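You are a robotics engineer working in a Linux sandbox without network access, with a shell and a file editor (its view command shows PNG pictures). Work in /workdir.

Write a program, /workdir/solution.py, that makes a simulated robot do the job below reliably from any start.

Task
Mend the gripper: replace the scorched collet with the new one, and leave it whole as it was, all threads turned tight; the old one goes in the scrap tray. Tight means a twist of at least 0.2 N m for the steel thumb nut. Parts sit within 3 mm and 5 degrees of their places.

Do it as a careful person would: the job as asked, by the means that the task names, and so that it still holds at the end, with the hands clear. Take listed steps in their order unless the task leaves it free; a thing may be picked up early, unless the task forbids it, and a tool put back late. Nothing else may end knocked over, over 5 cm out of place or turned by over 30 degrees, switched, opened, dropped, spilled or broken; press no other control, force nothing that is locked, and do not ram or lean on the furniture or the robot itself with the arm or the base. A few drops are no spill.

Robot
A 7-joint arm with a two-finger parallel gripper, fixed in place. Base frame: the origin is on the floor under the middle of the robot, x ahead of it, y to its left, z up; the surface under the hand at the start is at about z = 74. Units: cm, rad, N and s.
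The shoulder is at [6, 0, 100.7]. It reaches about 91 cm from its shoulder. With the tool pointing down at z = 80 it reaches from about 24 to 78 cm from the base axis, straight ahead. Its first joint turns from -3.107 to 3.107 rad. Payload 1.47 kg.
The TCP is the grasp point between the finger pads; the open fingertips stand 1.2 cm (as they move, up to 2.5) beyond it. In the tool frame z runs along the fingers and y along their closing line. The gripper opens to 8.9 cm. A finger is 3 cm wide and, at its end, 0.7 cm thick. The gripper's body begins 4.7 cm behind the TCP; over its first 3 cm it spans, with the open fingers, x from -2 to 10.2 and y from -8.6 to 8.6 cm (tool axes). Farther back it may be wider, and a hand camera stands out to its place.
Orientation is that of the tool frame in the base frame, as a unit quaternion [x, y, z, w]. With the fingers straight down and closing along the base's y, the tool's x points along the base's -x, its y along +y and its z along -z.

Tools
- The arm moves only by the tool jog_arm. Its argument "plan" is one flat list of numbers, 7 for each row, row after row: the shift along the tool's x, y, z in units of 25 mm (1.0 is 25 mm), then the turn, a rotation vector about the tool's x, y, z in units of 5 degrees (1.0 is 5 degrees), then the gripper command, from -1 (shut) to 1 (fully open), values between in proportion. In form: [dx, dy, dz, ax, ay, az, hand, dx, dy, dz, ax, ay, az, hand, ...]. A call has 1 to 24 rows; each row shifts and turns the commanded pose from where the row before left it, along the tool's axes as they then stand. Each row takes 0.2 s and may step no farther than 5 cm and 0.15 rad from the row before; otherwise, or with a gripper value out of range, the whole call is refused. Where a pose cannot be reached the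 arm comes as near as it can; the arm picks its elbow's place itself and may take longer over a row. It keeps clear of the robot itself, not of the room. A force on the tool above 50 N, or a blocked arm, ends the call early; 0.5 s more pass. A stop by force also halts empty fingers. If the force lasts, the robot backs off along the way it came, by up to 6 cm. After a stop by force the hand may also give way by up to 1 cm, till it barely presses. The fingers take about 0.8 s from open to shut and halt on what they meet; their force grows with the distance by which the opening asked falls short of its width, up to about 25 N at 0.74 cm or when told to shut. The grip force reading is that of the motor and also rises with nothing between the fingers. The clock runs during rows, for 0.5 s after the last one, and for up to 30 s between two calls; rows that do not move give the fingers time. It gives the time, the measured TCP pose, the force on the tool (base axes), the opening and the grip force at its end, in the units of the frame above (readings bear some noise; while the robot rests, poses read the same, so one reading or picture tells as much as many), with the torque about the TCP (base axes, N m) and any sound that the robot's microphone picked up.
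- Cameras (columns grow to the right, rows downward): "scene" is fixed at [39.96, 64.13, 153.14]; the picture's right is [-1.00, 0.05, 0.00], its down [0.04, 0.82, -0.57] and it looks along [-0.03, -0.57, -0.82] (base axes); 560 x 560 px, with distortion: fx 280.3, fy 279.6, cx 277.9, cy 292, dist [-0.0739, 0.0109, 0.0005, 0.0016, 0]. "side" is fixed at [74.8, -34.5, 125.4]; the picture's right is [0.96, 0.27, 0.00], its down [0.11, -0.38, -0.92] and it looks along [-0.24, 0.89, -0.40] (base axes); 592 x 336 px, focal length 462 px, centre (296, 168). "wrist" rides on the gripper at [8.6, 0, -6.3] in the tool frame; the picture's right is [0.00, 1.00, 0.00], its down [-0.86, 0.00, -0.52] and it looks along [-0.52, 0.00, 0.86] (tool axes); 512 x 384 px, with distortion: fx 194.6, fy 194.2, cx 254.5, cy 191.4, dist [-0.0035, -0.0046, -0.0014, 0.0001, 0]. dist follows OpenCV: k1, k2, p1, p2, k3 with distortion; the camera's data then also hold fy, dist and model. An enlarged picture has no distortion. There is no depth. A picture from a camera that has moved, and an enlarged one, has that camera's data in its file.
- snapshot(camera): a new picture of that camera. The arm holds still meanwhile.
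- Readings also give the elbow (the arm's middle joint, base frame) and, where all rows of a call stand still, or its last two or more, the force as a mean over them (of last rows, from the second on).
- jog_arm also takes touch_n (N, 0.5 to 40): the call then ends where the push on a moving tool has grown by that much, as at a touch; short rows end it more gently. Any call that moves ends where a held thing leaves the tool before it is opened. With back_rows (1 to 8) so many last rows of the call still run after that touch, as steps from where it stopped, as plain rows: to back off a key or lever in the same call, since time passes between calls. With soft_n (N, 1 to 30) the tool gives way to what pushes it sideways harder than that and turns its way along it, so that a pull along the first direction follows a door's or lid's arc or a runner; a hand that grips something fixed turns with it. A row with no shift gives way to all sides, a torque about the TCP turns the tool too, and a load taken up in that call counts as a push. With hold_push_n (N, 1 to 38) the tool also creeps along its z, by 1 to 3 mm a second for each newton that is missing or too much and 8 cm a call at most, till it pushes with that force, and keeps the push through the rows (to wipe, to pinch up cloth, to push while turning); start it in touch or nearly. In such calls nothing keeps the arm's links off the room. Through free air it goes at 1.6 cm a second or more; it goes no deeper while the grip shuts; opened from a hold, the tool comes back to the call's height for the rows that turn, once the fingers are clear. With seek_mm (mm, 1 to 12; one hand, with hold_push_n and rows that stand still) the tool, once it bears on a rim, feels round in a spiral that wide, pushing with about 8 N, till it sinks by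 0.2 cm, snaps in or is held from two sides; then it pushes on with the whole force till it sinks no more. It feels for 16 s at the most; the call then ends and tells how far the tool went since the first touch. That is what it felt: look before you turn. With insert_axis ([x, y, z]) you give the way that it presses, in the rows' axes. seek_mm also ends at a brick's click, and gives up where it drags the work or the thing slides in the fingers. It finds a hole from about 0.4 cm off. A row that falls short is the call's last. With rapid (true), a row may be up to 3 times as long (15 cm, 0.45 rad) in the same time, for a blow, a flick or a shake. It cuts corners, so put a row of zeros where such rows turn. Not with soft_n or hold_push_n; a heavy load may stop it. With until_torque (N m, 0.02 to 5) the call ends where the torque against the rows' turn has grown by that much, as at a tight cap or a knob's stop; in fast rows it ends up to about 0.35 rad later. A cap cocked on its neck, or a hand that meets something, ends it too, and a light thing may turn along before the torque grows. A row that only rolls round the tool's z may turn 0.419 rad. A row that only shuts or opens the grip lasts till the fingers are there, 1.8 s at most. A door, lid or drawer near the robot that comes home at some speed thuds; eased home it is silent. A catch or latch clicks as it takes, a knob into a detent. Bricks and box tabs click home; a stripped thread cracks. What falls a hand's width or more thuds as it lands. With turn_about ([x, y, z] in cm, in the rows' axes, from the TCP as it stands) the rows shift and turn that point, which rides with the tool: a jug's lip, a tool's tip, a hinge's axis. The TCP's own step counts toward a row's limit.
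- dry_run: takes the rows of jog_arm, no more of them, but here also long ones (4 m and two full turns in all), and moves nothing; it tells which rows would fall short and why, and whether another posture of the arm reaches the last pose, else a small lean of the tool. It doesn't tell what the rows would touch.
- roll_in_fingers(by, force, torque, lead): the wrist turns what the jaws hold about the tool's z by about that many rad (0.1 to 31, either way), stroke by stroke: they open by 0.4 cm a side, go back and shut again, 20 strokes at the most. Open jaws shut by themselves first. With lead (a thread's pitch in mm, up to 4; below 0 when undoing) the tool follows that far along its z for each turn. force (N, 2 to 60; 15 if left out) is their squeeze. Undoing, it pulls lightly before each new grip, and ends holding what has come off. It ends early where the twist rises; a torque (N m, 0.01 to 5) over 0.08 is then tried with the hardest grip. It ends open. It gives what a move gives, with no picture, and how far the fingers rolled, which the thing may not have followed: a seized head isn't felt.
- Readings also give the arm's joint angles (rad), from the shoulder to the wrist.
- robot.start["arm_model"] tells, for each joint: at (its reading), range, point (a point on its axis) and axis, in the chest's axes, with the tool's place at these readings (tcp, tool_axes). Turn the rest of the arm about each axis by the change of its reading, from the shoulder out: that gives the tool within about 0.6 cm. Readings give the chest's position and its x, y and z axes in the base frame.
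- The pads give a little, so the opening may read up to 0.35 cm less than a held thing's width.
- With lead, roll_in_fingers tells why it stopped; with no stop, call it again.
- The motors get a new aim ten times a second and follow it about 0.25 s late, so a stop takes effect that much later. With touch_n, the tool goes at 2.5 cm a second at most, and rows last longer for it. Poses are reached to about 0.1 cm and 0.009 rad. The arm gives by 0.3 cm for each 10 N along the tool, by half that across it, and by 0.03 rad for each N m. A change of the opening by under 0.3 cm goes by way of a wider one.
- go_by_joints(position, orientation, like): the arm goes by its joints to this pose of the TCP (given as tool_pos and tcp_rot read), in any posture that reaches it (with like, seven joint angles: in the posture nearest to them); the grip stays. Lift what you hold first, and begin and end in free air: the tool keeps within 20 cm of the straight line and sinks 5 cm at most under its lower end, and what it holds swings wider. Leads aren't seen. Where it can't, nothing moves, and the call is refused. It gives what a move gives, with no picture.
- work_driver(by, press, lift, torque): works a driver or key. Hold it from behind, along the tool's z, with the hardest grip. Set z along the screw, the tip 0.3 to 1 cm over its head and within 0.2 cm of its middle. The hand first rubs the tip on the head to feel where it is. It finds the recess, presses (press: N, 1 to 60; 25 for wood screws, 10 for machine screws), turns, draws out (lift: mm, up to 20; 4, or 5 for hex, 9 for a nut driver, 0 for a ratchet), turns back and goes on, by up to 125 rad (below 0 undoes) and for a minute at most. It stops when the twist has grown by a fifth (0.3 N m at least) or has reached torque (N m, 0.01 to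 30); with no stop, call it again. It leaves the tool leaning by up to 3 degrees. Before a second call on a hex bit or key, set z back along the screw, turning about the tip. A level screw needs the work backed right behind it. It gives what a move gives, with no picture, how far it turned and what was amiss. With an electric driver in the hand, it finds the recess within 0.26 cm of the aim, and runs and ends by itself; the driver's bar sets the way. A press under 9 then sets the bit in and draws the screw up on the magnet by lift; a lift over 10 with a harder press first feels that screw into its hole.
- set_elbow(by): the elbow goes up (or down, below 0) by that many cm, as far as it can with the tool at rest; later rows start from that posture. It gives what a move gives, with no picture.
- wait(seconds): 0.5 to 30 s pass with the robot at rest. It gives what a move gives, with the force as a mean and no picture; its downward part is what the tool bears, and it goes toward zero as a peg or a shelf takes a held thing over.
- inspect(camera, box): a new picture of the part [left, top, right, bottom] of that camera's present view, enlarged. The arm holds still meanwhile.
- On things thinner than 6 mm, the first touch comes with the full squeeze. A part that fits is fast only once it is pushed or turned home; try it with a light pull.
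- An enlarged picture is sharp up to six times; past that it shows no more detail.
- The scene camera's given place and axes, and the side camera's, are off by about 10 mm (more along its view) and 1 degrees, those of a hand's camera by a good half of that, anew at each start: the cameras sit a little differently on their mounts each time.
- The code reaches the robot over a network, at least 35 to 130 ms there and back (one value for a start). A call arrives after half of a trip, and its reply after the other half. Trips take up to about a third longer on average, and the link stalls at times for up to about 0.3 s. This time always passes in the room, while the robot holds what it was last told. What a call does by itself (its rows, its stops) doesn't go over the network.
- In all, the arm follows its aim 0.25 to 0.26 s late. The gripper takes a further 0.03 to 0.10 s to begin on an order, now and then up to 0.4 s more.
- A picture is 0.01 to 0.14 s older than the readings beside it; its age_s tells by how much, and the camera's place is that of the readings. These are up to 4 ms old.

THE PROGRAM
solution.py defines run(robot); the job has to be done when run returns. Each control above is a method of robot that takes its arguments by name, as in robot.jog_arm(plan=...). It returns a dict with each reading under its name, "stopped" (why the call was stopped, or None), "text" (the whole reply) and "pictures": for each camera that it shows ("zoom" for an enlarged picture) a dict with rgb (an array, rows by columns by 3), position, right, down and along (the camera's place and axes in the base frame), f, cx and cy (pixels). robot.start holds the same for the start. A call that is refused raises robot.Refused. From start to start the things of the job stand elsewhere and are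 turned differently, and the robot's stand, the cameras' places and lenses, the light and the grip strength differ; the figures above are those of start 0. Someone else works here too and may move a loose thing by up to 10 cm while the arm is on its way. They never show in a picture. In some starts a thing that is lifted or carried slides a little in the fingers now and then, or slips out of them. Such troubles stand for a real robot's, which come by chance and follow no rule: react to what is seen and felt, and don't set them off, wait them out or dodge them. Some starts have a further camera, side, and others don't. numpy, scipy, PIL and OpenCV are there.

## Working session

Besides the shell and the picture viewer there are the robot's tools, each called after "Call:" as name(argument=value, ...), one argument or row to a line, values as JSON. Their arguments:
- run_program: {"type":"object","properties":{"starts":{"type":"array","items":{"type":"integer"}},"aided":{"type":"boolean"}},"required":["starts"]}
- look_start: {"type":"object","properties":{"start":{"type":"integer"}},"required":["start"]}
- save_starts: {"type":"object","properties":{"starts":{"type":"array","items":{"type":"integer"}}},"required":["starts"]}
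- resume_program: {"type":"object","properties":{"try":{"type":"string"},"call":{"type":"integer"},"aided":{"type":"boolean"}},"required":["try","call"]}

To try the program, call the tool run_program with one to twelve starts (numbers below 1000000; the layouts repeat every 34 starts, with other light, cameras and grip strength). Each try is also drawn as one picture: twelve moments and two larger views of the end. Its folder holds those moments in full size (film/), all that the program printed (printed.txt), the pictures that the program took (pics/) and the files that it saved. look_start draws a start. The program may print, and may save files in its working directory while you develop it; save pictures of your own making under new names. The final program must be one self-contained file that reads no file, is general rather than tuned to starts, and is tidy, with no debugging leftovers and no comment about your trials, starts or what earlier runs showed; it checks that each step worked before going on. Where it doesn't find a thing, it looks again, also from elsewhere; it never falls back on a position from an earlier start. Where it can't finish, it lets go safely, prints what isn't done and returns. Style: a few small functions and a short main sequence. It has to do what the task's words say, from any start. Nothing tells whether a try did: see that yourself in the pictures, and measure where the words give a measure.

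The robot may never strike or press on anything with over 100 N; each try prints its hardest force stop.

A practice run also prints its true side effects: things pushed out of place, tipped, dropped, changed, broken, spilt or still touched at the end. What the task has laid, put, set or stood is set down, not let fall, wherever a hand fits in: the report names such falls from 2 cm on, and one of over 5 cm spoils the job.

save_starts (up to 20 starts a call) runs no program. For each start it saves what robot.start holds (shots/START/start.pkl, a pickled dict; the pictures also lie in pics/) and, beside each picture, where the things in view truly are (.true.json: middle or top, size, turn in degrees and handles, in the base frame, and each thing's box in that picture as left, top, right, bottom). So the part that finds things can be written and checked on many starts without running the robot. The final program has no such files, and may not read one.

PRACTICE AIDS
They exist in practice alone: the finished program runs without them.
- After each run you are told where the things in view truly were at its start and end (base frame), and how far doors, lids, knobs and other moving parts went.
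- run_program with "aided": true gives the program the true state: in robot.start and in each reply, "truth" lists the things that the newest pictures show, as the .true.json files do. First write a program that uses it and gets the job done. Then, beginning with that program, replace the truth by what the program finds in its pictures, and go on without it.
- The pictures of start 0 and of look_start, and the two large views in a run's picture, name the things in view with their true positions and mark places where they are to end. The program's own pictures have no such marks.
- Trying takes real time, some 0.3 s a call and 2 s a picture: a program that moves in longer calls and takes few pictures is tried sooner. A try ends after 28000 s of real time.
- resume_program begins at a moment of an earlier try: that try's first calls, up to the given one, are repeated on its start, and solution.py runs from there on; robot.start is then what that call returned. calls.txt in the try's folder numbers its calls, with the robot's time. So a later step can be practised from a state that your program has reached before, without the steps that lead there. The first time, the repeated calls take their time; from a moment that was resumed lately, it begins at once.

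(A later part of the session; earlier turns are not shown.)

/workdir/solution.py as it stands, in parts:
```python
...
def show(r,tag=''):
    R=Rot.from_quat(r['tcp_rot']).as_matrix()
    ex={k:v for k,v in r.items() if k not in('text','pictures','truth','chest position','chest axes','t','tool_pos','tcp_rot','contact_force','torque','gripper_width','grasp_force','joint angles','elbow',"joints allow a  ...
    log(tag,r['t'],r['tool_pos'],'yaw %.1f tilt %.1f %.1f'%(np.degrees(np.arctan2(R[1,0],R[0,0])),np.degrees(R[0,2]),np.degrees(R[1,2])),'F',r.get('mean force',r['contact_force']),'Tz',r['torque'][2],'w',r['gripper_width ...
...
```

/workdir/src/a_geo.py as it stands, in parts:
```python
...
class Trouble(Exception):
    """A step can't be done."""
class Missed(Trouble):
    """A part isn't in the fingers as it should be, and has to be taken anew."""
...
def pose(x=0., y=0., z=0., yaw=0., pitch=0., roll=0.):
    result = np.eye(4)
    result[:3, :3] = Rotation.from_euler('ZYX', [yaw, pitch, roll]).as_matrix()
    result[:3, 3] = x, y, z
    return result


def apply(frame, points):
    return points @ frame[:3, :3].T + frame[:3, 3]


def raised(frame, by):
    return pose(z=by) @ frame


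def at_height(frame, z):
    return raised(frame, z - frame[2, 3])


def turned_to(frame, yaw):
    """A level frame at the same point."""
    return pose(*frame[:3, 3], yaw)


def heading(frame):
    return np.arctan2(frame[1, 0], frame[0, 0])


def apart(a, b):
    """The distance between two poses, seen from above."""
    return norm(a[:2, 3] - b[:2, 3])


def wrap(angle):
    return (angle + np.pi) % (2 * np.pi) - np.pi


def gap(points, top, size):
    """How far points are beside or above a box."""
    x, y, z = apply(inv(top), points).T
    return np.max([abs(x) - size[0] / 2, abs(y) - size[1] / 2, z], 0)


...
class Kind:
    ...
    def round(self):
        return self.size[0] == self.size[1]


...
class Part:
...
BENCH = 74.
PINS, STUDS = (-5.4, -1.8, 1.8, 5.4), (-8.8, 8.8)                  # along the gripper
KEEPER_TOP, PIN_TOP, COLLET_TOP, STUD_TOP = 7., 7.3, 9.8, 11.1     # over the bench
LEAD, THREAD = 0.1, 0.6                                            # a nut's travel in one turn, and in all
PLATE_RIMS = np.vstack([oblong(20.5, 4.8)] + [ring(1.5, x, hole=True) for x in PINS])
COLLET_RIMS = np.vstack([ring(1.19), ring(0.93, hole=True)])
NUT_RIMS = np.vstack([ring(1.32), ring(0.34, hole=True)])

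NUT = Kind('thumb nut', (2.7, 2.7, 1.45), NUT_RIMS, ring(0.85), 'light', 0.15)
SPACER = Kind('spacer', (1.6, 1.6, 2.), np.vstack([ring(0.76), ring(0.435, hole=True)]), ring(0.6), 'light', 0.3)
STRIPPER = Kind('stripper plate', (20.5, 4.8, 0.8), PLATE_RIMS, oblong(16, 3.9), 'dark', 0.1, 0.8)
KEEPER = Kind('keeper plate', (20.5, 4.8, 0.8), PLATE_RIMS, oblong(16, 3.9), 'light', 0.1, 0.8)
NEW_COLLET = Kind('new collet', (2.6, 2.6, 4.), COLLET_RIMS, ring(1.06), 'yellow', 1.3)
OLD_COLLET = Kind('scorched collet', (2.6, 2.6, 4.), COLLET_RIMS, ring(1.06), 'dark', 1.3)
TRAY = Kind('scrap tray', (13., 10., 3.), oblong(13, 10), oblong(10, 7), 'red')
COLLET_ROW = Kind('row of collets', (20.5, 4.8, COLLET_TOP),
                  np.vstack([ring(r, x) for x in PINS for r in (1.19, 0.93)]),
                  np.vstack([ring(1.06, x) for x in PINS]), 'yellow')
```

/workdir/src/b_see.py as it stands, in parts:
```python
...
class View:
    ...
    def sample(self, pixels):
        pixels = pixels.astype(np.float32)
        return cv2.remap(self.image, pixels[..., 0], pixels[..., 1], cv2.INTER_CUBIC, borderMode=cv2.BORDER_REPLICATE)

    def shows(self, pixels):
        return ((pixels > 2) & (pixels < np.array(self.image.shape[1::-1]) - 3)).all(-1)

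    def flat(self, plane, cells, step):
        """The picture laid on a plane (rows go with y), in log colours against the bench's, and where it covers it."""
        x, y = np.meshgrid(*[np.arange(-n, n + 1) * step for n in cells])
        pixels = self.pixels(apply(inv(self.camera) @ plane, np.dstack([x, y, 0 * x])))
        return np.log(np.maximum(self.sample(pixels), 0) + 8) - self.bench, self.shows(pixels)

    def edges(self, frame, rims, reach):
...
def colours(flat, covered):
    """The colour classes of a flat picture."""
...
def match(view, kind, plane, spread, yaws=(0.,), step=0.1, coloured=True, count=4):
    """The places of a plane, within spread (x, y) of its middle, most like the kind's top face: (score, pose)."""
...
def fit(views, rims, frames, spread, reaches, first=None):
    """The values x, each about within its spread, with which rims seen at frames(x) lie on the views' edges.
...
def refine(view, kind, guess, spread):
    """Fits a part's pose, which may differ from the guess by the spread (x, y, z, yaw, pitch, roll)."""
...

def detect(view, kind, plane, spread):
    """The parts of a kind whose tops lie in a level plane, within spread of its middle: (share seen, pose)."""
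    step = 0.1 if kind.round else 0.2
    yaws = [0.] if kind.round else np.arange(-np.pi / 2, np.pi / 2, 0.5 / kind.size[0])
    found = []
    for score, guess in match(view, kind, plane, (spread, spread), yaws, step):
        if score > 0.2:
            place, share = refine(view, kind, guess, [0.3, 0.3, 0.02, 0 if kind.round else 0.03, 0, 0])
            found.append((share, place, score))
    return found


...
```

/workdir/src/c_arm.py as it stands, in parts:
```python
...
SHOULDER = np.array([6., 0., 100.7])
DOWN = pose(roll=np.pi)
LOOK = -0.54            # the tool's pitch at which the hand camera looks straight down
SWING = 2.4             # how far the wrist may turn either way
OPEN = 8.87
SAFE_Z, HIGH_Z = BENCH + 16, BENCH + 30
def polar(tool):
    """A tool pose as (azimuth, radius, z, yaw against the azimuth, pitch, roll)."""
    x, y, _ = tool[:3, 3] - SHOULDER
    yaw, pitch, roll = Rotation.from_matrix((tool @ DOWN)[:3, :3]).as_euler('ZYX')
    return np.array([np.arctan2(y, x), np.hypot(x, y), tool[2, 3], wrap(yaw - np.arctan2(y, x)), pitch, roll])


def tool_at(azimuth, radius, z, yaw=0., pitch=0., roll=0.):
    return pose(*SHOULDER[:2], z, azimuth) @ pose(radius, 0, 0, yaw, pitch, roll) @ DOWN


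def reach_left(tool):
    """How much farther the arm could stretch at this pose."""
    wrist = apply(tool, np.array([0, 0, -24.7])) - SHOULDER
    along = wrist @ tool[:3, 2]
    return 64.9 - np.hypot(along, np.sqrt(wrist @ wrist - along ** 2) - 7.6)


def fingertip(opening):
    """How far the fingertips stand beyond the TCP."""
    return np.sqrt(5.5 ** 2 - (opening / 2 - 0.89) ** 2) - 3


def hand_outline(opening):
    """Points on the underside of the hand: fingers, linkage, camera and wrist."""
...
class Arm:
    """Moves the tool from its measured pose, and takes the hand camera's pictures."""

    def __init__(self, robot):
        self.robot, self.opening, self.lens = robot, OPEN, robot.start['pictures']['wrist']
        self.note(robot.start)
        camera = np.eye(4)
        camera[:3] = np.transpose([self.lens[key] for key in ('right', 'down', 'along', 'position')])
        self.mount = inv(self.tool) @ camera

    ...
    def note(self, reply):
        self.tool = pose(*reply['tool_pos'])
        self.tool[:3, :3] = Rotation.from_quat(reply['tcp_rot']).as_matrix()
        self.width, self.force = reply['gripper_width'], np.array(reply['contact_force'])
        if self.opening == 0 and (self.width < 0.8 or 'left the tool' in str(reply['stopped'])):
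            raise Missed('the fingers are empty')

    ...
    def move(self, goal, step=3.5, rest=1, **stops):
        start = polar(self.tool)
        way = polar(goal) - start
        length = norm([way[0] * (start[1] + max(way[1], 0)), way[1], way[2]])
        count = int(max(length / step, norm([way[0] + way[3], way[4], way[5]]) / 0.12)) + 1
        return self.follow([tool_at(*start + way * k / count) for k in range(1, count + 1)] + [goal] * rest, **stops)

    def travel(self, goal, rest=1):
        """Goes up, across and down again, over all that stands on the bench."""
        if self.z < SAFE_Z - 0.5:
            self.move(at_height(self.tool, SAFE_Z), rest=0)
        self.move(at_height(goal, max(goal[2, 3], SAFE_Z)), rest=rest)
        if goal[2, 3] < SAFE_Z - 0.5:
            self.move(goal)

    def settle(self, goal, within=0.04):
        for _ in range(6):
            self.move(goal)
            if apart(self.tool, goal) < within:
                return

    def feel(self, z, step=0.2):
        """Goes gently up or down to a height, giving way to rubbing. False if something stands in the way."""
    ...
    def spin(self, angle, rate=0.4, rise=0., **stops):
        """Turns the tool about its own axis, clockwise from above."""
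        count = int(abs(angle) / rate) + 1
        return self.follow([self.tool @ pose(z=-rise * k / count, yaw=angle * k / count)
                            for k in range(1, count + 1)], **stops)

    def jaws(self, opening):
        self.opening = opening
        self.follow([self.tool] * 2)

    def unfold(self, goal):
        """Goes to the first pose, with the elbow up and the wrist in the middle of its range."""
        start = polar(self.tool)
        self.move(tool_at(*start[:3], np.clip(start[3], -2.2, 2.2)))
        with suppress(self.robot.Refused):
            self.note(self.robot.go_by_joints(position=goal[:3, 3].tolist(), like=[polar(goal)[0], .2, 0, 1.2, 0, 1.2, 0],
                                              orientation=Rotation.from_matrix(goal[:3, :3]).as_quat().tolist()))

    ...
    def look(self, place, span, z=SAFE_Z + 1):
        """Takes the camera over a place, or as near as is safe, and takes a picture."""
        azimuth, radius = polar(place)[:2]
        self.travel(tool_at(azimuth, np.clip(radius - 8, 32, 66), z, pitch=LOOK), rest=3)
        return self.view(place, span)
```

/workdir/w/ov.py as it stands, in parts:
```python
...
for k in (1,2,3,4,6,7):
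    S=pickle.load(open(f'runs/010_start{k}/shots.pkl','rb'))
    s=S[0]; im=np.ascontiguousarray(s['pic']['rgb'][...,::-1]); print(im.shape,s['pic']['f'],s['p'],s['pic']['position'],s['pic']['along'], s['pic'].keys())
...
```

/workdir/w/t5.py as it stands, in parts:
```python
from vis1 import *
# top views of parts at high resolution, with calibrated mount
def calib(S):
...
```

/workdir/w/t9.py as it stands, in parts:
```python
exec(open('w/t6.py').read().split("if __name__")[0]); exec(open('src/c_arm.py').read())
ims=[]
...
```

View /workdir/w/m.png

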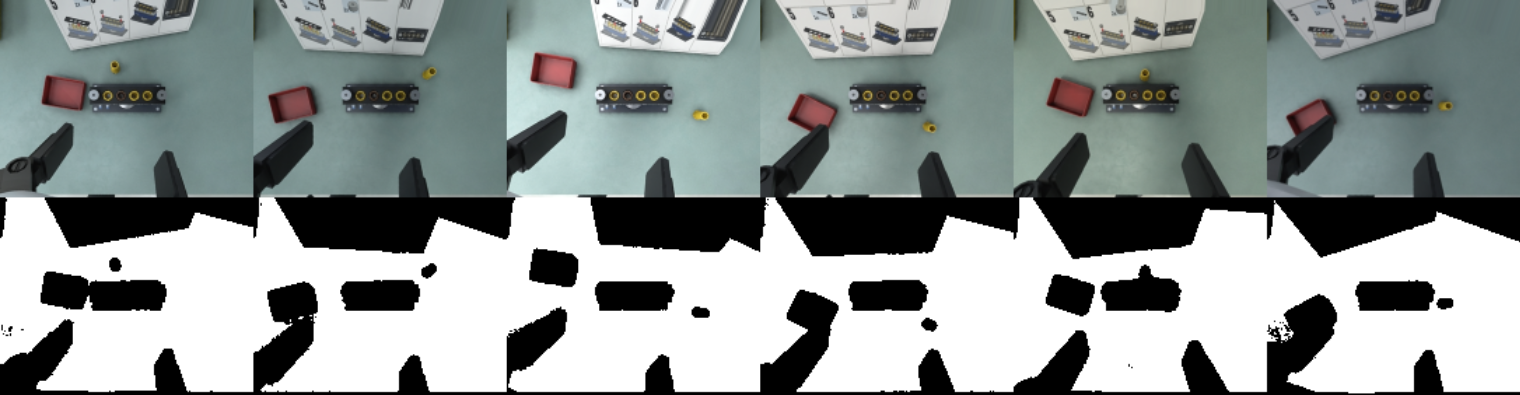

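```bash
cd /workdir; cat > src/d_site.py <<'E'


# ---------------------------------------------------------------- the survey

def sight_fixture(arm, azimuth):
    """A rough frame of the gripper that is to be mended: on the bench under its middle, y away from the robot."""
    arm.move(tool_at(azimuth, 52, HIGH_Z, pitch=LOOK), rest=3)
    plane = tool_at(azimuth, 60, BENCH + COLLET_TOP) @ DOWN
    score, row = match(arm.view(plane, 35), COLLET_ROW, plane, (22, 30), np.arange(-np.pi, 0, 0.05), 0.2)[0]
    return at_height(row, BENCH) if score > 0.45 else None


def calibrate(arm, fixture):
    """Looks at the stack from many sides, and fits its frame together with the camera's place on the hand."""
    views, first = [], []
    top = raised(fixture, COLLET_TOP)
    for yaw, pitch, along in ((0, LOOK, 0), (1.6, LOOK, 7), (1.6, 0, -7), (SWING, 0, 0),
                              (-1.6, LOOK, -7), (-1.6, 0, 7), (-SWING, 0, 0)):
        tool = turned_to(top @ pose(along), polar(top)[0] + yaw) @ pose(pitch=pitch) @ DOWN @ pose(-1.5, 0, -12)
        while reach_left(tool) < 1:
            tool = tool_at(*polar(tool) - [0, 0.5, 0, 0, 0, 0])
        arm.move(tool, rest=4)
        views.append(arm.view(top, 12))
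        row = match(views[-1], COLLET_ROW, top, (1.7, 1.7), np.arange(-0.06, 0.061, 0.015), count=1)[0][1]
        first.append(inv(views[-1].camera) @ row)
    rims = np.vstack([COLLET_ROW.rims] + [NUT.rims + [[x, 0, NUT.size[2]], [0, 0, 0]] for x in STUDS])
    x, share = fit(views, rims, lambda x: [inv(view.camera @ pose(*x[:6])) @ top @ pose(*x[6:]) for view in views],
                   np.array([0.4, 0.4, 0.8, 0.01, 0.01, 0.01, 1, 1, 1, 0.05]), (8, 8, 5, 3, 2, 2), first)
    if share < 0.5:
        return None
    arm.mount = arm.mount @ pose(*x[:6])
    return fixture @ pose(*x[6:])


def find_fixture(arm):
    arm.unfold(tool_at(0.25, 52, HIGH_Z, pitch=LOOK))
    for azimuth in (0.25, 0.7, -0.2, -0.7, -1.2, 1.2):
        rough = sight_fixture(arm, azimuth)
        fixture = None if rough is None else calibrate(arm, rough)
        if fixture is not None:
            return fixture
    raise Trouble("the gripper that is to be mended can't be found")


def scorched_pins(view, fixture):
    """The pins whose collets aren't yellow."""
    return [pin for pin in PINS if tint(view, NEW_COLLET, fixture @ pose(pin, 0, COLLET_TOP)) < 0.5]


class Bench:
    """A map of the free bench round the fixture."""
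    STEP, CELLS = 0.5, np.array([90, 70])

    def __init__(self, views, fixture):
        self.fixture = fixture
        free = np.any([colours(*view.flat(fixture, self.CELLS, self.STEP))['bench'] for view in views], 0)
        self.free = cv2.medianBlur(free.astype(np.uint8), 3)
        self.bulky = cv2.morphologyEx(1 - self.free, cv2.MORPH_OPEN, cv2.getStructuringElement(cv2.MORPH_ELLIPSE, (31, 31)))
        self.x, self.y = np.meshgrid(*[np.arange(-n, n + 1) * self.STEP for n in self.CELLS])
        radius = norm(apply(fixture, np.dstack([self.x, self.y, 0 * self.x]))[..., :2] - SHOULDER[:2], axis=2)
        self.handy = (radius > 38) & (radius < 62) & (abs(self.x) < 32)
        self.free[(abs(self.x) < 15) & (self.y > -11)] = 0

    def reserve(self, kind):
        """The roomiest place that is left for a part."""
        room = cv2.distanceTransform(self.free, cv2.DIST_L2, 5) * self.STEP
        room = cv2.erode(room, np.ones((1, int((kind.size[0] - kind.size[1]) / self.STEP) + 1))) * self.handy
        if room.max() < kind.size[1] / 2 + 2:
            raise Trouble(f'there is no room on the bench for the {kind.name}')
        x, y = self.x.flat[room.argmax()], self.y.flat[room.argmax()]
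        self.free[(abs(self.x - x) < kind.size[0] / 2) & (abs(self.y - y) < kind.size[1] / 2)] = 0
        return self.fixture @ pose(x, y, kind.size[2])

    def crowding(self, points):
        """The share of the points that lie over something bulky."""
        cells = apply(inv(self.fixture), points)[:, :2] / self.STEP + self.CELLS
        column, row = np.clip(cells, 0, 2 * self.CELLS).astype(int).T
        return self.bulky[row, column].mean()
E
cat > src/e_job.py <<'E'


# ---------------------------------------------------------------- the job

def grasp_pose(kind, place, pitch=0.):
    tips = kind.grip + 1.5 * abs(np.sin(pitch)) - kind.size[2]
    return place @ pose(z=tips, pitch=pitch) @ DOWN @ pose(z=-fingertip(kind.size[1]))


def opening_for(kind):
    return kind.size[1] + 1.4


class Job:
    def __init__(self, robot):
        self.arm = Arm(robot)
        self.held = self.grip = None      # the part in the hand, and its pose in the tool's frame

    # ------------------------------------------------------------ finding

    def part(self, kind, x, top):
        """A part of the stack. Its frames are turned as the hand will be that takes it."""
        home, spot = self.fixture @ pose(x, 0, top), self.bench.reserve(kind)
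        if polar(spot)[3] < -np.pi / 2:
            home, spot = home @ pose(yaw=np.pi), spot @ pose(yaw=np.pi)
        if kind is NUT:
            home = turned_to(home, polar(home)[0] - SWING)
        return Part(kind, home, home, turned_to(spot, polar(spot)[0]) if kind.round else spot)

    def boxes(self, but):
        """The fixture and all loose things but one, as (top, size)."""
        return [(raised(self.fixture, 1.2), (23, 10.4)), (raised(self.fixture, COLLET_TOP), (20.5, 4.8))] + [
            (self.fixture @ pose(x, 0, COLLET_TOP + NUT.size[2]), NUT.size) for x in STUDS] + [
            (part.place, part.kind.size) for part in self.parts if part not in (but, self.held)]

    def vacant(self, part, place):
        foot = raised(place, -part.kind.size[2])[None, :3, 3]
        return all(gap(foot, top, size)[0] > 0 for top, size in self.boxes(part) if size != TRAY.size)

    def guesses(self, part):
        """Where a loose thing may be: where it was last, then what looks like it from ever farther spots."""
        last = at_height(part.place, self.fixture[2, 3] + part.kind.size[2])
        spots = [at_height(self.fixture @ pose(x, y), last[2, 3]) for x, y in product((-36, -18, 0, 18, 36), (-22, -6, 10))]
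        yield last
        for spot in [last] + sorted(spots, key=lambda spot: apart(spot, last)):
            view = self.arm.look(spot, 16 + part.kind.size[0] / 2)
            yield from (place for place in candidates(view, part.kind, spot, 16) if self.vacant(part, place))

    def find(self, part):
        for guess in self.guesses(part):
            place = recognise(self.arm.look(guess, 4 + part.kind.size[0] / 2), part.kind, guess)
            if place is not None and self.vacant(part, place):
                turn = wrap(2 * (heading(place) - heading(part.place))) / 2
                part.place = turned_to(place, heading(part.place) + turn)
                return
        raise Trouble(f"the {part.kind.name} can't be found")

    # ------------------------------------------------------------ taking

    def best_grasp(self, part):
        """The grasp of a loose part that is within reach and keeps the hand clear; upright if that can be."""
        kind, boxes, outline = part.kind, self.boxes(part), hand_outline(opening_for(part.kind))

        def merit(tool):
            points = apply(tool, outline)
            yaw, pitch = abs(polar(tool)[3:5])
            return (2 * min(1.5, reach_left(tool), reach_left(at_height(tool, SAFE_Z)))
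                    + min(1.2, *(gap(points, *box).min() for box in boxes)) - 2 * self.bench.crowding(points)
                    - 0.3 * (pitch > 0.01) - 0.3 * pitch - 0.02 * yaw - 9 * (yaw > SWING) - 0.1 * apart(tool, part.place))

        if kind.round:
            return max((grasp_pose(kind, turned_to(part.place, polar(part.place)[0] + yaw), pitch)
                        for yaw, pitch in product(np.arange(-2.2, 2.3, 0.2), np.arange(0, -1, -0.15))), key=merit)
        return max((grasp_pose(kind, part.place @ pose(x, yaw=yaw)) for x, yaw in product((0, -2, 2), (0, np.pi))), key=merit)

    def take(self, part):
        """Grips a part, undoes it if need be, and lifts it clear."""
        arm, kind, loose = self.arm, part.kind, part.place is not part.home
        if loose:
            self.find(part)
        grasp = self.best_grasp(part) if loose else grasp_pose(kind, part.home)
        arm.jaws(opening_for(kind))
        above = raised(grasp, kind.size[2] + 0.6)
        arm.travel(above)
        arm.settle(above, 0.08)
        if not arm.feel(grasp[2, 3], 0.3):
            raise Missed(f'something is in the way at the {kind.name}')
        if loose:
            place = recognise(arm.view(part.place, kind.size[0]), kind, part.place, 0.5, 0.5)
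            if place is None:
                raise Missed(f'the {kind.name} is no longer there')
            part.place = place
        arm.jaws(0)
        if abs(arm.width - kind.size[1]) > 0.35:
            raise Missed(f'the {kind.name} is gripped badly')
        x, _, z = (inv(arm.tool) @ part.place)[:3, 3]
        self.held, self.grip = part, pose(x, 0, z) @ DOWN @ pose(pitch=-polar(grasp)[4])
        if kind is NUT and not loose:
            self.unscrew()
        if not arm.feel(SAFE_Z, 0.4):
            raise Missed(f"the {kind.name} doesn't come free")

    def release(self, place):
        self.held.place = place
        self.arm.jaws(opening_for(self.held.kind))
        self.held = None

    def carry(self, part, put):
        """Takes a part and puts it somewhere, beginning anew when it is missed or lost."""
        for _ in range(8):
            try:
                self.take(part)
                if abs(polar(self.arm.tool)[4]) < 0.05 or put != self.seat:
                    return put()
                self.park()
            except Missed as trouble:
                self.recover(part, trouble)
        raise Trouble(f"the {part.kind.name} couldn't be moved")

    def recover(self, part, trouble):
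        arm = self.arm
        if self.held:
            part.place = turned_to(arm.tool @ self.grip, heading(part.place))
        self.held = None
        arm.jaws(opening_for(part.kind))
        arm.feel(max(arm.z, SAFE_Z), 0.5)
        if apart(part.place, part.home) < 3 and in_place(arm.look(part.home, part.kind.size[0] + 3), part.kind, part.home):
            part.place = part.home

    # ------------------------------------------------------------ putting

    def set_down(self, place):
        goal = place @ inv(self.grip)
        self.arm.travel(raised(goal, 4.5))
        self.arm.feel(goal[2, 3] + 0.8, 0.5)
        if self.arm.feel(goal[2, 3] - 1.5, 0.12) or self.arm.z > goal[2, 3] + 1.5:
            raise Trouble(f"the {self.held.kind.name} can't be set down")
        self.release(at_height(turned_to(self.arm.tool @ self.grip, heading(place)), place[2, 3]))

    def park(self):
        self.set_down(self.held.spot)

    def scrap(self):
        self.find(self.tray)
        floor = raised(self.tray.place, TRAY_FLOOR - TRAY.size[2] + self.held.kind.size[2])
        self.set_down(turned_to(floor, polar(floor)[0]))

    def gauge(self):
        """Measures how the part lies between the fingers."""
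        kind, guess = self.held.kind, self.arm.tool @ self.grip
        self.grip = inv(self.arm.tool) @ measure(self.arm.view(guess, kind.size[0] / 2 + 1.5), kind, guess)

    def seat(self):
        """Slides the held part down its pin or studs."""
        arm, part = self.arm, self.held
        place = part.home @ (pose(z=THREAD, yaw=2 * SWING) if part.kind is NUT else pose())
        entry = at_height(place, self.fixture[2, 3] + (PIN_TOP if part is self.new else STUD_TOP) + part.kind.size[2] + 0.3)
        arm.travel(at_height(place @ inv(self.grip), SAFE_Z))
        for x, y in ((0, 0), (0, 0), (.15, 0), (-.15, 0), (0, .15), (0, -.15), (.3, 0), (-.3, 0)):
            self.gauge()
            arm.settle(entry @ pose(x, y) @ inv(self.grip))
            depth = (place @ inv(self.grip))[2, 3]
            arm.feel(depth - 0.4)
            if arm.z < depth + 0.3:
                break
            arm.feel(SAFE_Z, 0.4)
        else:
            self.park()
            raise Missed(f"the {part.kind.name} doesn't go home")
        if part.kind is NUT:
            self.run_down()
        self.release(part.home)

    # ------------------------------------------------------------ the nuts

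    def turn_nut(self, angle, rate=0.4, lead=LEAD, **stops):
        """Turns the gripped nut, with a new grip first if the wrist needs one. False if it resists."""
        arm = self.arm
        yaw = polar(arm.tool)[3]
        if abs(yaw - angle) > SWING + 0.2:
            arm.jaws(opening_for(NUT))
            arm.spin(yaw - np.sign(angle) * SWING)
            arm.jaws(0)
        return arm.spin(angle, rate, -angle * lead / (2 * np.pi), **stops)

    def unscrew(self):
        for _ in range(20):
            self.turn_nut(-2 * SWING)
            z = self.arm.z
            if self.arm.move(raised(self.arm.tool, 0.9), 0.15, touch_n=6):
                return
            self.arm.move(at_height(self.arm.tool, z))
        raise Trouble("a thumb nut doesn't come off")

    def run_down(self):
        """Screws the gripped nut down till it bears, then eases it so that it doesn't tilt the stack."""
        if all(self.turn_nut(2 * SWING, 0.33, until_torque=0.22) for _ in range(14)):
            raise Trouble("a thumb nut doesn't go down its thread")
        self.turn_nut(-SWING)

    def tighten(self, nut, torque):
        arm = self.arm
        grasp = grasp_pose(NUT, nut.home @ pose(yaw=2 * SWING))
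        arm.travel(raised(grasp, 2))
        arm.settle(raised(grasp, 2))
        arm.feel(grasp[2, 3] + 0.05)
        arm.jaws(0)
        if all(self.turn_nut(SWING, 0.1, 0, until_torque=torque) for _ in range(8)):
            raise Trouble("a thumb nut doesn't get tight")
        if torque >= TIGHT:
            self.turn_nut(1.2, 0.1, 0)
        arm.jaws(opening_for(NUT))

    # ------------------------------------------------------------ the steps

    def survey(self):
        """Finds the gripper, its scorched collet, the new one and the tray, and room for the parts."""
        arm = self.arm
        self.fixture = find_fixture(arm)
        views = [arm.look(self.fixture @ pose(x, y), 50, HIGH_Z) for x, y in ((-22, -14), (22, -14), (0, 0))]
        self.bench = Bench(views, self.fixture)
        pins = scorched_pins(arm.look(raised(self.fixture, COLLET_TOP), 9, HIGH_Z - 8), self.fixture)
        if len(pins) != 1:
            raise Trouble(f'{len(pins)} collets look scorched')
        keeper, stripper = self.part(KEEPER, 0, KEEPER_TOP), self.part(STRIPPER, 0, COLLET_TOP)
        self.nuts = [self.part(NUT, x, COLLET_TOP + NUT.size[2]) for x in STUDS]
        spacers = [self.part(SPACER, x, KEEPER_TOP + SPACER.size[2]) for x in STUDS]
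        self.stack = [keeper, *spacers, stripper, *self.nuts]
        self.new = self.part(NEW_COLLET, pins[0], COLLET_TOP)
        self.old = Part(OLD_COLLET, self.new.home, self.new.home, self.new.spot)
        self.tray = Part(TRAY, self.fixture)
        self.parts = [*self.stack, self.old, self.new, self.tray]
        for part in (self.new, self.tray):
            seen = [place for view in views[::-1] for place in candidates(view, part.kind, raised(self.fixture, part.kind.size[2]), 36)]
            part.place = next((place for place in seen if self.vacant(part, place)), self.fixture)
            self.find(part)

    def take_apart(self):
        """Takes the stack apart."""
        for part in self.stack[::-1]:
            self.carry(part, self.park)

    def change_collet(self):
        """Puts the scorched collet in the tray and the new one in its place."""
        self.carry(self.old, self.scrap)
        self.carry(self.new, self.seat)

    def put_together(self):
        """Puts the stack together."""
        for part in self.stack:
            self.carry(part, self.seat)

    def tighten_nuts(self):
        """Tightens the nuts, in turn."""
        for torque, nut in product((0.2, TIGHT, TIGHT), self.nuts):
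            self.tighten(nut, torque)

    def check(self):
        """Sees that all is in its place."""
        view = self.arm.look(raised(self.fixture, COLLET_TOP), 12, HIGH_Z - 8)
        if scorched_pins(view, self.fixture) or not all(in_place(view, part.kind, part.home) for part in (self.new, *self.stack[-3:])):
            raise Trouble("the gripper doesn't look whole")

    def withdraw(self):
        """Sets down what the hand holds, and takes the hand clear."""
        with suppress(Trouble):
            if self.held and self.arm.feel(SAFE_Z):
                self.park()
        self.arm.jaws(max(self.arm.width + 1.4, self.arm.opening) if self.arm.width < 7 else OPEN)
        self.arm.move(at_height(self.arm.tool, SAFE_Z + 4))
        self.arm.move(tool_at(polar(self.arm.tool)[0], 45, HIGH_Z))


def run(robot):
    job = Job(robot)
    steps = [job.survey, job.take_apart, job.change_collet, job.put_together, job.tighten_nuts, job.check]
    try:
        while steps:
            steps[0]()
            steps.pop(0)
    except (Trouble, robot.Refused) as trouble:
        print(f'Stopped: {trouble}. Not done: {", ".join(step.__name__.replace("_", " ") for step in steps)}.')
    with suppress(Trouble, robot.Refused):
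        job.withdraw()
E
python3 - <<'E'
s=open('/workdir/src/b_see.py').read()
s=s[:s.index('def detect(')]+'''def tint(view, kind, place):
    """The share of a part's top face that has its colour."""
    pixels = view.pixels(apply(inv(view.camera) @ place, kind.face[None, :, 0]))
    return colours(view.shades(pixels), view.shows(pixels))[kind.colour].mean()


def candidates(view, kind, plane, spread, turn=np.pi / 2):
    """Places of a level plane, within spread of its middle, that look like the kind's top face; the likeliest first."""
    yaws = [0.] if kind.round else np.arange(-turn, turn, 0.5 / kind.size[0])
    found = match(view, kind, plane, (spread, spread), yaws, 0.1 if kind.round else 0.2, count=6 if kind.round else 2)
    return [place for score, place in found if score > 0.25]


def recognise(view, kind, guess, spread=2., share=0.8):
    """The exact pose of a part that stands near the guess, or None."""
    for place in candidates(view, kind, guess, spread, 0.1)[:2]:
        place, seen = refine(view, kind, place, [0.3, 0.3, 0.02, 0 if kind.round else 0.03, 0, 0])
        if seen > share:
            return place
    return None


def in_place(view, kind, place):
    return refine(view, kind, place, [0.03, 0.03, 0.03, 0, 0, 0])[1] > 0.5


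def measure(view, kind, guess):
    """The pose of a part between the fingers. Its depth in the picture is trusted only if it has slid."""
    planes = [guess @ pose(z=z, pitch=pitch) for z, pitch in product(np.linspace(-.8, .8, 5), np.linspace(-.2, .2, 5))]
    best = max((match(view, kind, plane, (1.2, 0.2), step=0.05 if kind.round else 0.1, coloured=False, count=1)[0]
                for plane in planes), key=lambda found: found[0])[1]
    free, seen = refine(view, kind, best, [0.3, 0.1, 0.3, 0.003, 0.1, 0.003])
    near, seen_near = refine(view, kind, guess, [0.05, 0.05, 0.002, 0.003, 0.001, 0.001])
    return free if seen > max(0.5, seen_near) and norm((free - guess)[:3, 3]) > 0.25 else near
'''
s=s.replace('''        return np.log(np.maximum(self.sample(pixels), 0) + 8) - self.bench, self.shows(pixels)
''','''        return self.shades(pixels), self.shows(pixels)
''').replace('''    def shows(self''','''    def shades(self, pixels):
        """Log colours against the bench's."""
        return np.log(np.maximum(self.sample(pixels), 0) + 8) - self.bench

    def shows(self''').replace('(rows go with y), in log colours against the bench\'s, and where it covers it.','(rows go with y), and where it covers it.')
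open('/workdir/src/b_see.py','w').write(s)
s=open('/workdir/src/a_geo.py').read()
s=s.replace("LEAD, THREAD = 0.1, 0.6                                            # a nut's travel in one turn, and in all\n","LEAD, THREAD = 0.1, 0.6                                            # a nut's travel in one turn, and in all\nTRAY_FLOOR = 0.4\nTIGHT = 0.3                                                        # N m, with a margin over the 0.2 asked for\n")
open('/workdir/src/a_geo.py','w').write(s)
E
cat > w/dev.py <<'E'


# ================================================================ DEV LOGGING
import pickle, time, traceback
np.set_printoptions(suppress=True, precision=2, linewidth=200)
_LOG = None; _SHOTS = []; _T = {'t': 0, 'truth': []}
def log(*a):
    global _LOG
    if _LOG is None: _LOG = open('log.txt', 'w')
    print(*a, file=_LOG, flush=True)
def _p(f):
    if f is None or not isinstance(f, np.ndarray) or f.shape != (4, 4): return getattr(getattr(f, 'kind', f), 'name', getattr(f, '__name__', f)) if not isinstance(f, View) else 'view'
    up = f if f[2, 2] > 0 else f @ DOWN
    return '%s%s' % (f[:3, 3], Rotation.from_matrix(up[:3, :3]).as_euler('ZYX', degrees=True).round(1))
_note = Arm.note
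def _note2(self, r):
    _T['t'] = r['t']
    try: _note(self, r)
    finally:
        ex = {k: v for k, v in r.items() if k not in ('text', 'pictures', 'truth', 'chest position', 'chest axes', 't', 'tool_pos', 'tcp_rot', 'contact_force', 'torque', 'gripper_width', 'grasp_force', 'joint angles', 'elbow', "joints allow a turn about the tool's z of", 'mean force', 'arm_model') and v}
        log('     .', r['t'], _p(self.tool), 'F', r['contact_force'], 'Tz', r['torque'][2], 'w', r['gripper_width'], r['grasp_force'], 'q3', r['joint angles'][2], 'q7', r['joint angles'][6], 'ez', r['elbow'][2], str(ex)[:130] if ex else '')
Arm.note = _note2
_view = Arm.view
def _view2(self, place, span):
    robot = self.robot
    class R:
        def inspect(s, **k):
            r = robot.inspect(**k); _T['truth'] = r.get('truth', [])
            pic = dict(r['pictures']['zoom']); pic['png'] = cv2.imencode('.png', pic.pop('rgb'))[1]
            _SHOTS.append(dict(pic=pic, tool=self.tool, mount=self.mount, place=place, truth=_T['truth'], t=_T['t'], tag=traceback.extract_stack()[-4].name + '<' + traceback.extract_stack()[-5].name))
            log('   shot', len(_SHOTS) - 1, k['box']); return r
    self.robot = R()
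    try: return _view(self, place, span)
    finally: self.robot = robot
Arm.view = _view2
def _truth(kind, place):
    c = [t for t in _T['truth'] if t['name'] == kind.name and 'centre' in t]
    if not c or place is None: return 'truth %s' % [(t['centre'], t['yaw'], t['tilt']) for t in c]
    t = min(c, key=lambda t: norm(t['centre'][:2] - place[:2, 3]))
    return 'ERR %s yaw %s tilt %s' % (raised(place, 0)[:3, 3] - place[:3, 2] * kind.size[2] / 2 - t['centre'], t['yaw'], t['tilt'])
def _wrap(owner, name, ind, extra=None):
    f = owner[name] if isinstance(owner, dict) else getattr(owner, name)
    def g(*a, **k):
        args = [_p(x) for x in a if not isinstance(x, (Job, Arm, View, Bench))]
        if not extra: log(ind + name.upper(), _T['t'], *args)
        t0 = time.process_time()
        try: r = f(*a, **k)
        except Exception as e:
            log(ind + name.upper(), 'RAISED', repr(e)); raise
        if extra: log(ind + name, *args, '->', extra(a, r), '(%.1fs)' % (time.process_time() - t0))
        return r
    g.__name__ = name
    owner.__setitem__(name, g) if isinstance(owner, dict) else setattr(owner, name, g)
G = globals()
for n in ('survey', 'take_apart', 'change_collet', 'put_together', 'tighten_nuts', 'check', 'withdraw', 'carry', 'recover', 'tighten'): _wrap(Job, n, '')
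for n in ('find', 'take', 'seat', 'set_down', 'scrap', 'unscrew', 'run_down', 'release'): _wrap(Job, n, ' ')
_wrap(Job, 'best_grasp', '  ', lambda a, r: '%s polar %s reach %.1f' % (_p(r), polar(r), reach_left(r)))
_wrap(Bench, 'reserve', '  ', lambda a, r: '%s local %s' % (_p(r), (inv(a[0].fixture) @ r)[:2, 3]))
_wrap(Arm, 'feel', '   ', lambda a, r: '%s z %.2f' % (r, a[0].z))
_wrap(Arm, 'settle', '   ', lambda a, r: 'off %s' % ((a[0].tool - a[1])[:3, 3]))
_wrap(G, 'calibrate', ' ', lambda a, r: '%s %s' % (_p(r), _truth(STRIPPER, None)))
_wrap(G, 'fit', '     ', lambda a, r: '%s %.2f' % (r[0].round(3).tolist(), r[1]))
_fit = G['fit']
_wrap(G, 'recognise', '  ', lambda a, r: '%s %s' % (_p(r), _truth(a[1], r)))
_wrap(G, 'measure', '  ', lambda a, r: 'moved %s %s' % (_p(inv(a[2]) @ r), _truth(a[1], r)))
_wrap(G, 'in_place', '  ', lambda a, r: '%s %s' % (r, _truth(a[1], a[2])))
_wrap(G, 'candidates', '   ', lambda a, r: [_p(x) for x in r])
_wrap(G, 'tint', '   ', lambda a, r: '%.2f' % r)
_p0 = _p
def _p(f):
    if callable(f) or isinstance(f, (list, tuple)) or (isinstance(f, np.ndarray) and f.shape != (4, 4)): return getattr(f, '__name__', '')
    return _p0(f)
_run = run
def run(robot):
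    try: _run(robot)
    except Exception:
        log(traceback.format_exc()); raise
    finally: pickle.dump(_SHOTS, open('shots.pkl', 'wb'))
E
cat > mk.sh <<'E'
#!/bin/sh
cd /workdir; cat src/a_geo.py src/b_see.py src/c_arm.py src/d_site.py src/e_job.py > w/clean.py
if [ "$1" = clean ]; then cp w/clean.py solution.py; else cat w/clean.py w/dev.py $1 > solution.py; fi
python3 -c "exec(open('/workdir/solution.py').read())"; wc -l w/clean.py
E
chmod +x mk.sh; ./mk.sh; python3 -m pyflakes w/clean.py 2>&1 | head
```

```text
807 w/clean.py
python3.13: No module named pyflakes
```

```bash
cd /workdir; python3 - <<'E'
s=open('src/e_job.py').read()
s=s.replace("return max((grasp_pose(kind, part.place @ pose(x, yaw=yaw)) for x, yaw in product((0, -2, 2), (0, np.pi))), key=merit)","return max((grasp_pose(kind, part.place @ pose(x)) for x in (0, -2, 2)), key=merit)")
s=s.replace("self.turn_nut(SWING, 0.1, 0,","self.turn_nut(SWING, 0.11, 0,")
open('src/e_job.py','w').write(s)
E
./mk.sh
```

```text
807 w/clean.py
```

Call:
run_program(
  starts=[1,2,4,6,8,9],
  aided=true,
)

```text
start 1: the program ran to its end; ended at 491 s after 255 calls; force stops 0; side effects: none; picture: runs/013_start1/film.png
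truly, at the start (base frame, cm): collet middle [60.5, -9.6, 81.8], turned -90.0 degrees; new collet middle [71.0, -11.0, 76.0], turned 139.0 degrees; collet middle [60.5, -16.8, 81.8], turned -90.0 degrees; collet middle [60.5, -20.4, 81.8], turned -90.0 degrees; silver keeper plate middle [60.5, -15.0, 80.6], turned -90.0 degrees; black stripper plate middle [60.5, -15.0, 83.4], turned -90.0 degrees; white spacer middle [60.5, -6.2, 82.0], turned -90.0 degrees; steel thumb nut middle [60.5, -6.2, 84.5], turned -90.0 degrees; steel thumb nut middle [60.5, -23.8, 84.5], turned -90.0 degrees; scorched collet middle [60.5, -13.2, 81.8], turned -90.0 degrees; scrap top [62.1, 6.3, 74.4], turned -100.0 degrees
truly, at the end (base frame, cm): collet middle [60.5, -9.6, 81.8], turned -90.0 degrees; new collet middle [71.0, -11.0, 76.0], turned 139.0 degrees; collet middle [60.5, -16.8, 81.8], turned -90.0 degrees; collet middle [60.6, -20.4, 81.8], turned -89.0 degrees; silver keeper plate middle [60.5, -15.0, 80.6], turned -90.0 degrees; black stripper plate middle [55.3, -22.4, 79.8], turned 158.0 degrees; white spacer middle [60.5, -6.2, 82.0], turned -90.0 degrees; white spacer middle [60.4, -23.8, 82.0], turned -88.0 degrees; steel thumb nut middle [38.0, -21.0, 74.7], turned 135.0 degrees; steel thumb nut middle [52.4, -40.5, 74.7], turned 148.0 degrees; scorched collet middle [60.5, -13.2, 81.8], turned -90.0 degrees; scrap top [62.1, 6.3, 74.4], turned -100.0 degrees; scrap tray middle [62.1, 6.3, 75.5], turned -100.0 degrees
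Stopped: the spacer couldn't be moved. Not done: take apart, change collet, put together, tighten nuts, check.

start 2: the program ran to its end; ended at 511 s after 254 calls; force stops 0; side effects: none; picture: runs/013_start2/film.png
truly, at the start (base frame, cm): collet middle [60.2, 32.5, 81.8], turned -45.0 degrees; new collet middle [81.7, 22.8, 76.0], turned -35.0 degrees; collet middle [65.3, 27.4, 81.8], turned -45.0 degrees; collet middle [67.8, 24.8, 81.8], turned -45.0 degrees; silver keeper plate middle [64.0, 28.6, 80.6], turned -45.0 degrees; black stripper plate middle [64.0, 28.6, 83.4], turned -45.0 degrees; white spacer middle [57.8, 34.9, 82.0], turned -45.0 degrees; white spacer middle [70.2, 22.4, 82.0], turned -45.0 degrees; steel thumb nut middle [57.8, 34.9, 84.5], turned -45.0 degrees; steel thumb nut middle [70.2, 22.4, 84.5], turned -45.0 degrees; scorched collet middle [62.7, 29.9, 81.8], turned -45.0 degrees; scrap top [41.3, 48.1, 74.4], turned -31.0 degrees
truly, at the end (base frame, cm): collet middle [60.2, 32.5, 81.8], turned -45.0 degrees; new collet middle [81.7, 22.8, 76.0], turned -35.0 degrees; collet middle [65.3, 27.4, 81.8], turned -45.0 degrees; collet middle [67.8, 24.8, 81.8], turned -44.0 degrees; silver keeper plate middle [64.0, 28.7, 80.6], turned -45.0 degrees; black stripper plate middle [60.2, 17.4, 78.2], turned -162.0 degrees; white spacer middle [57.8, 34.9, 82.0], turned -45.0 degrees; white spacer middle [70.3, 22.4, 82.0], turned -46.0 degrees; steel thumb nut middle [46.4, 14.2, 74.7], turned -157.0 degrees; steel thumb nut middle [52.1, 5.1, 74.7], turned -179.0 degrees; scorched collet middle [62.7, 29.9, 81.8], turned -45.0 degrees; scrap top [41.3, 48.1, 74.4], turned -31.0 degrees;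 scrap tray middle [41.3, 48.1, 75.5], turned -31.0 degrees
Stopped: the spacer couldn't be moved. Not done: take apart, change collet, put together, tighten nuts, check.

start 4: the program ran to its end; ended at 495 s after 252 calls; force stops 0; side effects: none; picture: runs/013_start4/film.png
truly, at the start (base frame, cm): collet middle [56.6, 36.0, 81.8], turned -45.0 degrees; new collet middle [63.6, 14.9, 76.0], turned 13.0 degrees; collet middle [61.7, 30.9, 81.8], turned -45.0 degrees; collet middle [64.3, 28.4, 81.8], turned -45.0 degrees; silver keeper plate middle [60.5, 32.2, 80.6], turned -45.0 degrees; black stripper plate middle [60.5, 32.2, 83.4], turned -45.0 degrees; white spacer middle [54.2, 38.4, 82.0], turned -45.0 degrees; white spacer middle [66.7, 26.0, 82.0], turned -45.0 degrees; steel thumb nut middle [54.2, 38.4, 84.5], turned -45.0 degrees; steel thumb nut middle [66.7, 26.0, 84.5], turned -45.0 degrees; scorched collet middle [59.2, 33.4, 81.8], turned -45.0 degrees; scrap top [38.6, 46.0, 74.4], turned -72.0 degrees; scrap tray middle [38.6, 46.0, 75.5], turned -72.0 degrees
truly, at the end (base frame, cm): collet middle [56.6, 36.0, 81.8], turned -45.0 degrees; new collet middle [63.6, 14.9, 76.0], turned 13.0 degrees; collet middle [61.7, 30.9, 81.8], turned -45.0 degrees; collet middle [64.3, 28.4, 81.8], turned -44.0 degrees; silver keeper plate middle [60.5, 32.2, 80.6], turned -45.0 degrees; black stripper plate middle [58.5, 22.0, 79.8], turned 25.0 degrees; white spacer middle [54.2, 38.4, 82.0], turned -45.0 degrees; white spacer middle [66.7, 26.0, 82.0], turned -45.0 degrees; steel thumb nut middle [23.8, 36.6, 74.7], turned -119.0 degrees; steel thumb nut middle [51.6, 5.7, 74.7], turned -161.0 degrees; scorched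 collet middle [59.2, 33.4, 81.8], turned -45.0 degrees; scrap top [38.6, 46.0, 74.4], turned -72.0 degrees; scrap tray middle [38.6, 46.0, 75.5], turned -72.0 degrees
Stopped: the spacer couldn't be moved. Not done: take apart, change collet, put together, tighten nuts, check.

start 6: the program ran to its end; ended at 520 s after 256 calls; force stops 0; side effects: none; picture: runs/013_start6/film.png
truly, at the start (base frame, cm): collet middle [53.1, 46.6, 81.8], turned -45.0 degrees; new collet middle [63.5, 47.3, 76.0], turned -4.0 degrees; collet middle [58.2, 41.5, 81.8], turned -45.0 degrees; collet middle [60.7, 39.0, 81.8], turned -45.0 degrees; silver keeper plate middle [56.9, 42.8, 80.6], turned -45.0 degrees; black stripper plate middle [56.9, 42.8, 83.4], turned -45.0 degrees; white spacer middle [63.1, 36.6, 82.0], turned -45.0 degrees; steel thumb nut middle [50.7, 49.0, 84.5], turned -45.0 degrees; steel thumb nut middle [63.1, 36.6, 84.5], turned -45.0 degrees; scorched collet middle [55.6, 44.1, 81.8], turned -45.0 degrees; scrap top [40.2, 59.7, 74.4], turned -63.0 degrees
truly, at the end (base frame, cm): collet middle [53.1, 46.6, 81.8], turned -45.0 degrees; new collet middle [63.5, 47.3, 76.0], turned -4.0 degrees; collet middle [58.2, 41.5, 81.8], turned -45.0 degrees; collet middle [60.8, 39.0, 81.8], turned -45.0 degrees; silver keeper plate middle [56.9, 42.8, 80.6], turned -45.0 degrees; black stripper plate middle [56.2, 33.1, 80.1], turned -155.0 degrees; white spacer middle [50.7, 49.0, 82.0], turned -45.0 degrees; white spacer middle [63.2, 36.6, 82.0], turned -45.0 degrees; steel thumb nut middle [47.8, 20.2, 74.7], turned -168.0 degrees; steel thumb nut middle [24.4, 55.2, 74.7], turned -115.0 degrees; scorched collet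 middle [55.7, 44.1, 81.8], turned -45.0 degrees; scrap top [40.2, 59.7, 74.4], turned -63.0 degrees
Stopped: the spacer couldn't be moved. Not done: take apart, change collet, put together, tighten nuts, check.

start 8: the program ran to its end; ended at 505 s after 254 calls; force stops 0; side effects: none; picture: runs/013_start8/film.png
truly, at the start (base frame, cm): collet middle [60.5, -24.6, 81.8], turned -90.0 degrees; new collet middle [68.1, -37.8, 76.0], turned 137.0 degrees; collet middle [60.5, -31.8, 81.8], turned -90.0 degrees; collet middle [60.5, -35.4, 81.8], turned -90.0 degrees; silver keeper plate middle [60.5, -30.0, 80.6], turned -90.0 degrees; black stripper plate middle [60.5, -30.0, 83.4], turned -90.0 degrees; white spacer middle [60.5, -38.8, 82.0], turned -90.0 degrees; steel thumb nut middle [60.5, -21.2, 84.5], turned -90.0 degrees; steel thumb nut middle [60.5, -38.8, 84.5], turned -90.0 degrees; scorched collet middle [60.5, -28.2, 81.8], turned -90.0 degrees; scrap top [63.7, 1.3, 74.4], turned -116.0 degrees
truly, at the end (base frame, cm): collet middle [60.5, -24.6, 81.8], turned -90.0 degrees; new collet middle [68.1, -37.8, 76.0], turned 137.0 degrees; collet middle [60.5, -31.8, 81.8], turned -90.0 degrees; collet middle [60.6, -35.4, 81.8], turned -89.0 degrees; silver keeper plate middle [60.5, -30.0, 80.6], turned -90.0 degrees; black stripper plate middle [55.6, -36.3, 80.0], turned -35.0 degrees; white spacer middle [60.5, -21.2, 82.0], turned -90.0 degrees; white spacer middle [60.6, -38.8, 82.0], turned -89.0 degrees; steel thumb nut middle [44.5, 1.5, 74.7], turned -164.0 degrees; steel thumb nut middle [47.9, -7.4, 74.7], turned -171.0 degrees; scorched collet middle [60.5, -28.2, 81.8], turned -90.0 degrees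; scrap top [63.7, 1.3, 74.4], turned -116.0 degrees
Stopped: the spacer couldn't be moved. Not done: take apart, change collet, put together, tighten nuts, check.

start 9: the program ran to its end; ended at 510 s after 266 calls; force stops 0; side effects: none; picture: runs/013_start9/film.png
truly, at the start (base frame, cm): collet middle [60.2, 32.5, 81.8], turned -45.0 degrees; new collet middle [68.9, 39.2, 76.0], turned -57.0 degrees; collet middle [65.3, 27.4, 81.8], turned -45.0 degrees; collet middle [67.8, 24.8, 81.8], turned -45.0 degrees; silver keeper plate middle [64.0, 28.6, 80.6], turned -45.0 degrees; black stripper plate middle [64.0, 28.6, 83.4], turned -45.0 degrees; white spacer middle [57.8, 34.9, 82.0], turned -45.0 degrees; steel thumb nut middle [57.8, 34.9, 84.5], turned -45.0 degrees; steel thumb nut middle [70.2, 22.4, 84.5], turned -45.0 degrees; scorched collet middle [62.7, 29.9, 81.8], turned -45.0 degrees; scrap top [43.4, 48.0, 74.4], turned -12.0 degrees
truly, at the end (base frame, cm): collet middle [60.2, 32.5, 81.8], turned -45.0 degrees; new collet middle [68.9, 39.2, 76.0], turned -57.0 degrees; collet middle [65.3, 27.4, 81.8], turned -45.0 degrees; collet middle [67.8, 24.9, 81.8], turned -45.0 degrees; silver keeper plate middle [64.0, 28.6, 80.6], turned -45.0 degrees; black stripper plate middle [59.9, 17.5, 78.1], turned 10.0 degrees; white spacer middle [57.8, 34.8, 82.0], turned -45.0 degrees; white spacer middle [70.2, 22.4, 82.0], turned -45.0 degrees; steel thumb nut middle [49.2, 10.9, 74.7], turned -179.0 degrees; steel thumb nut middle [39.5, 35.8, 74.7], turned -134.0 degrees; scorched collet middle [62.7, 29.9, 81.8], turned -45.0 degrees; scrap top [43.4, 48.0, 74.4], turned -12.0 degrees; scrap tray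 middle [43.4, 48.0, 75.5], turned -12.0 degrees
Stopped: the spacer couldn't be moved. Not done: take apart, change collet, put together, tighten nuts, check.
```

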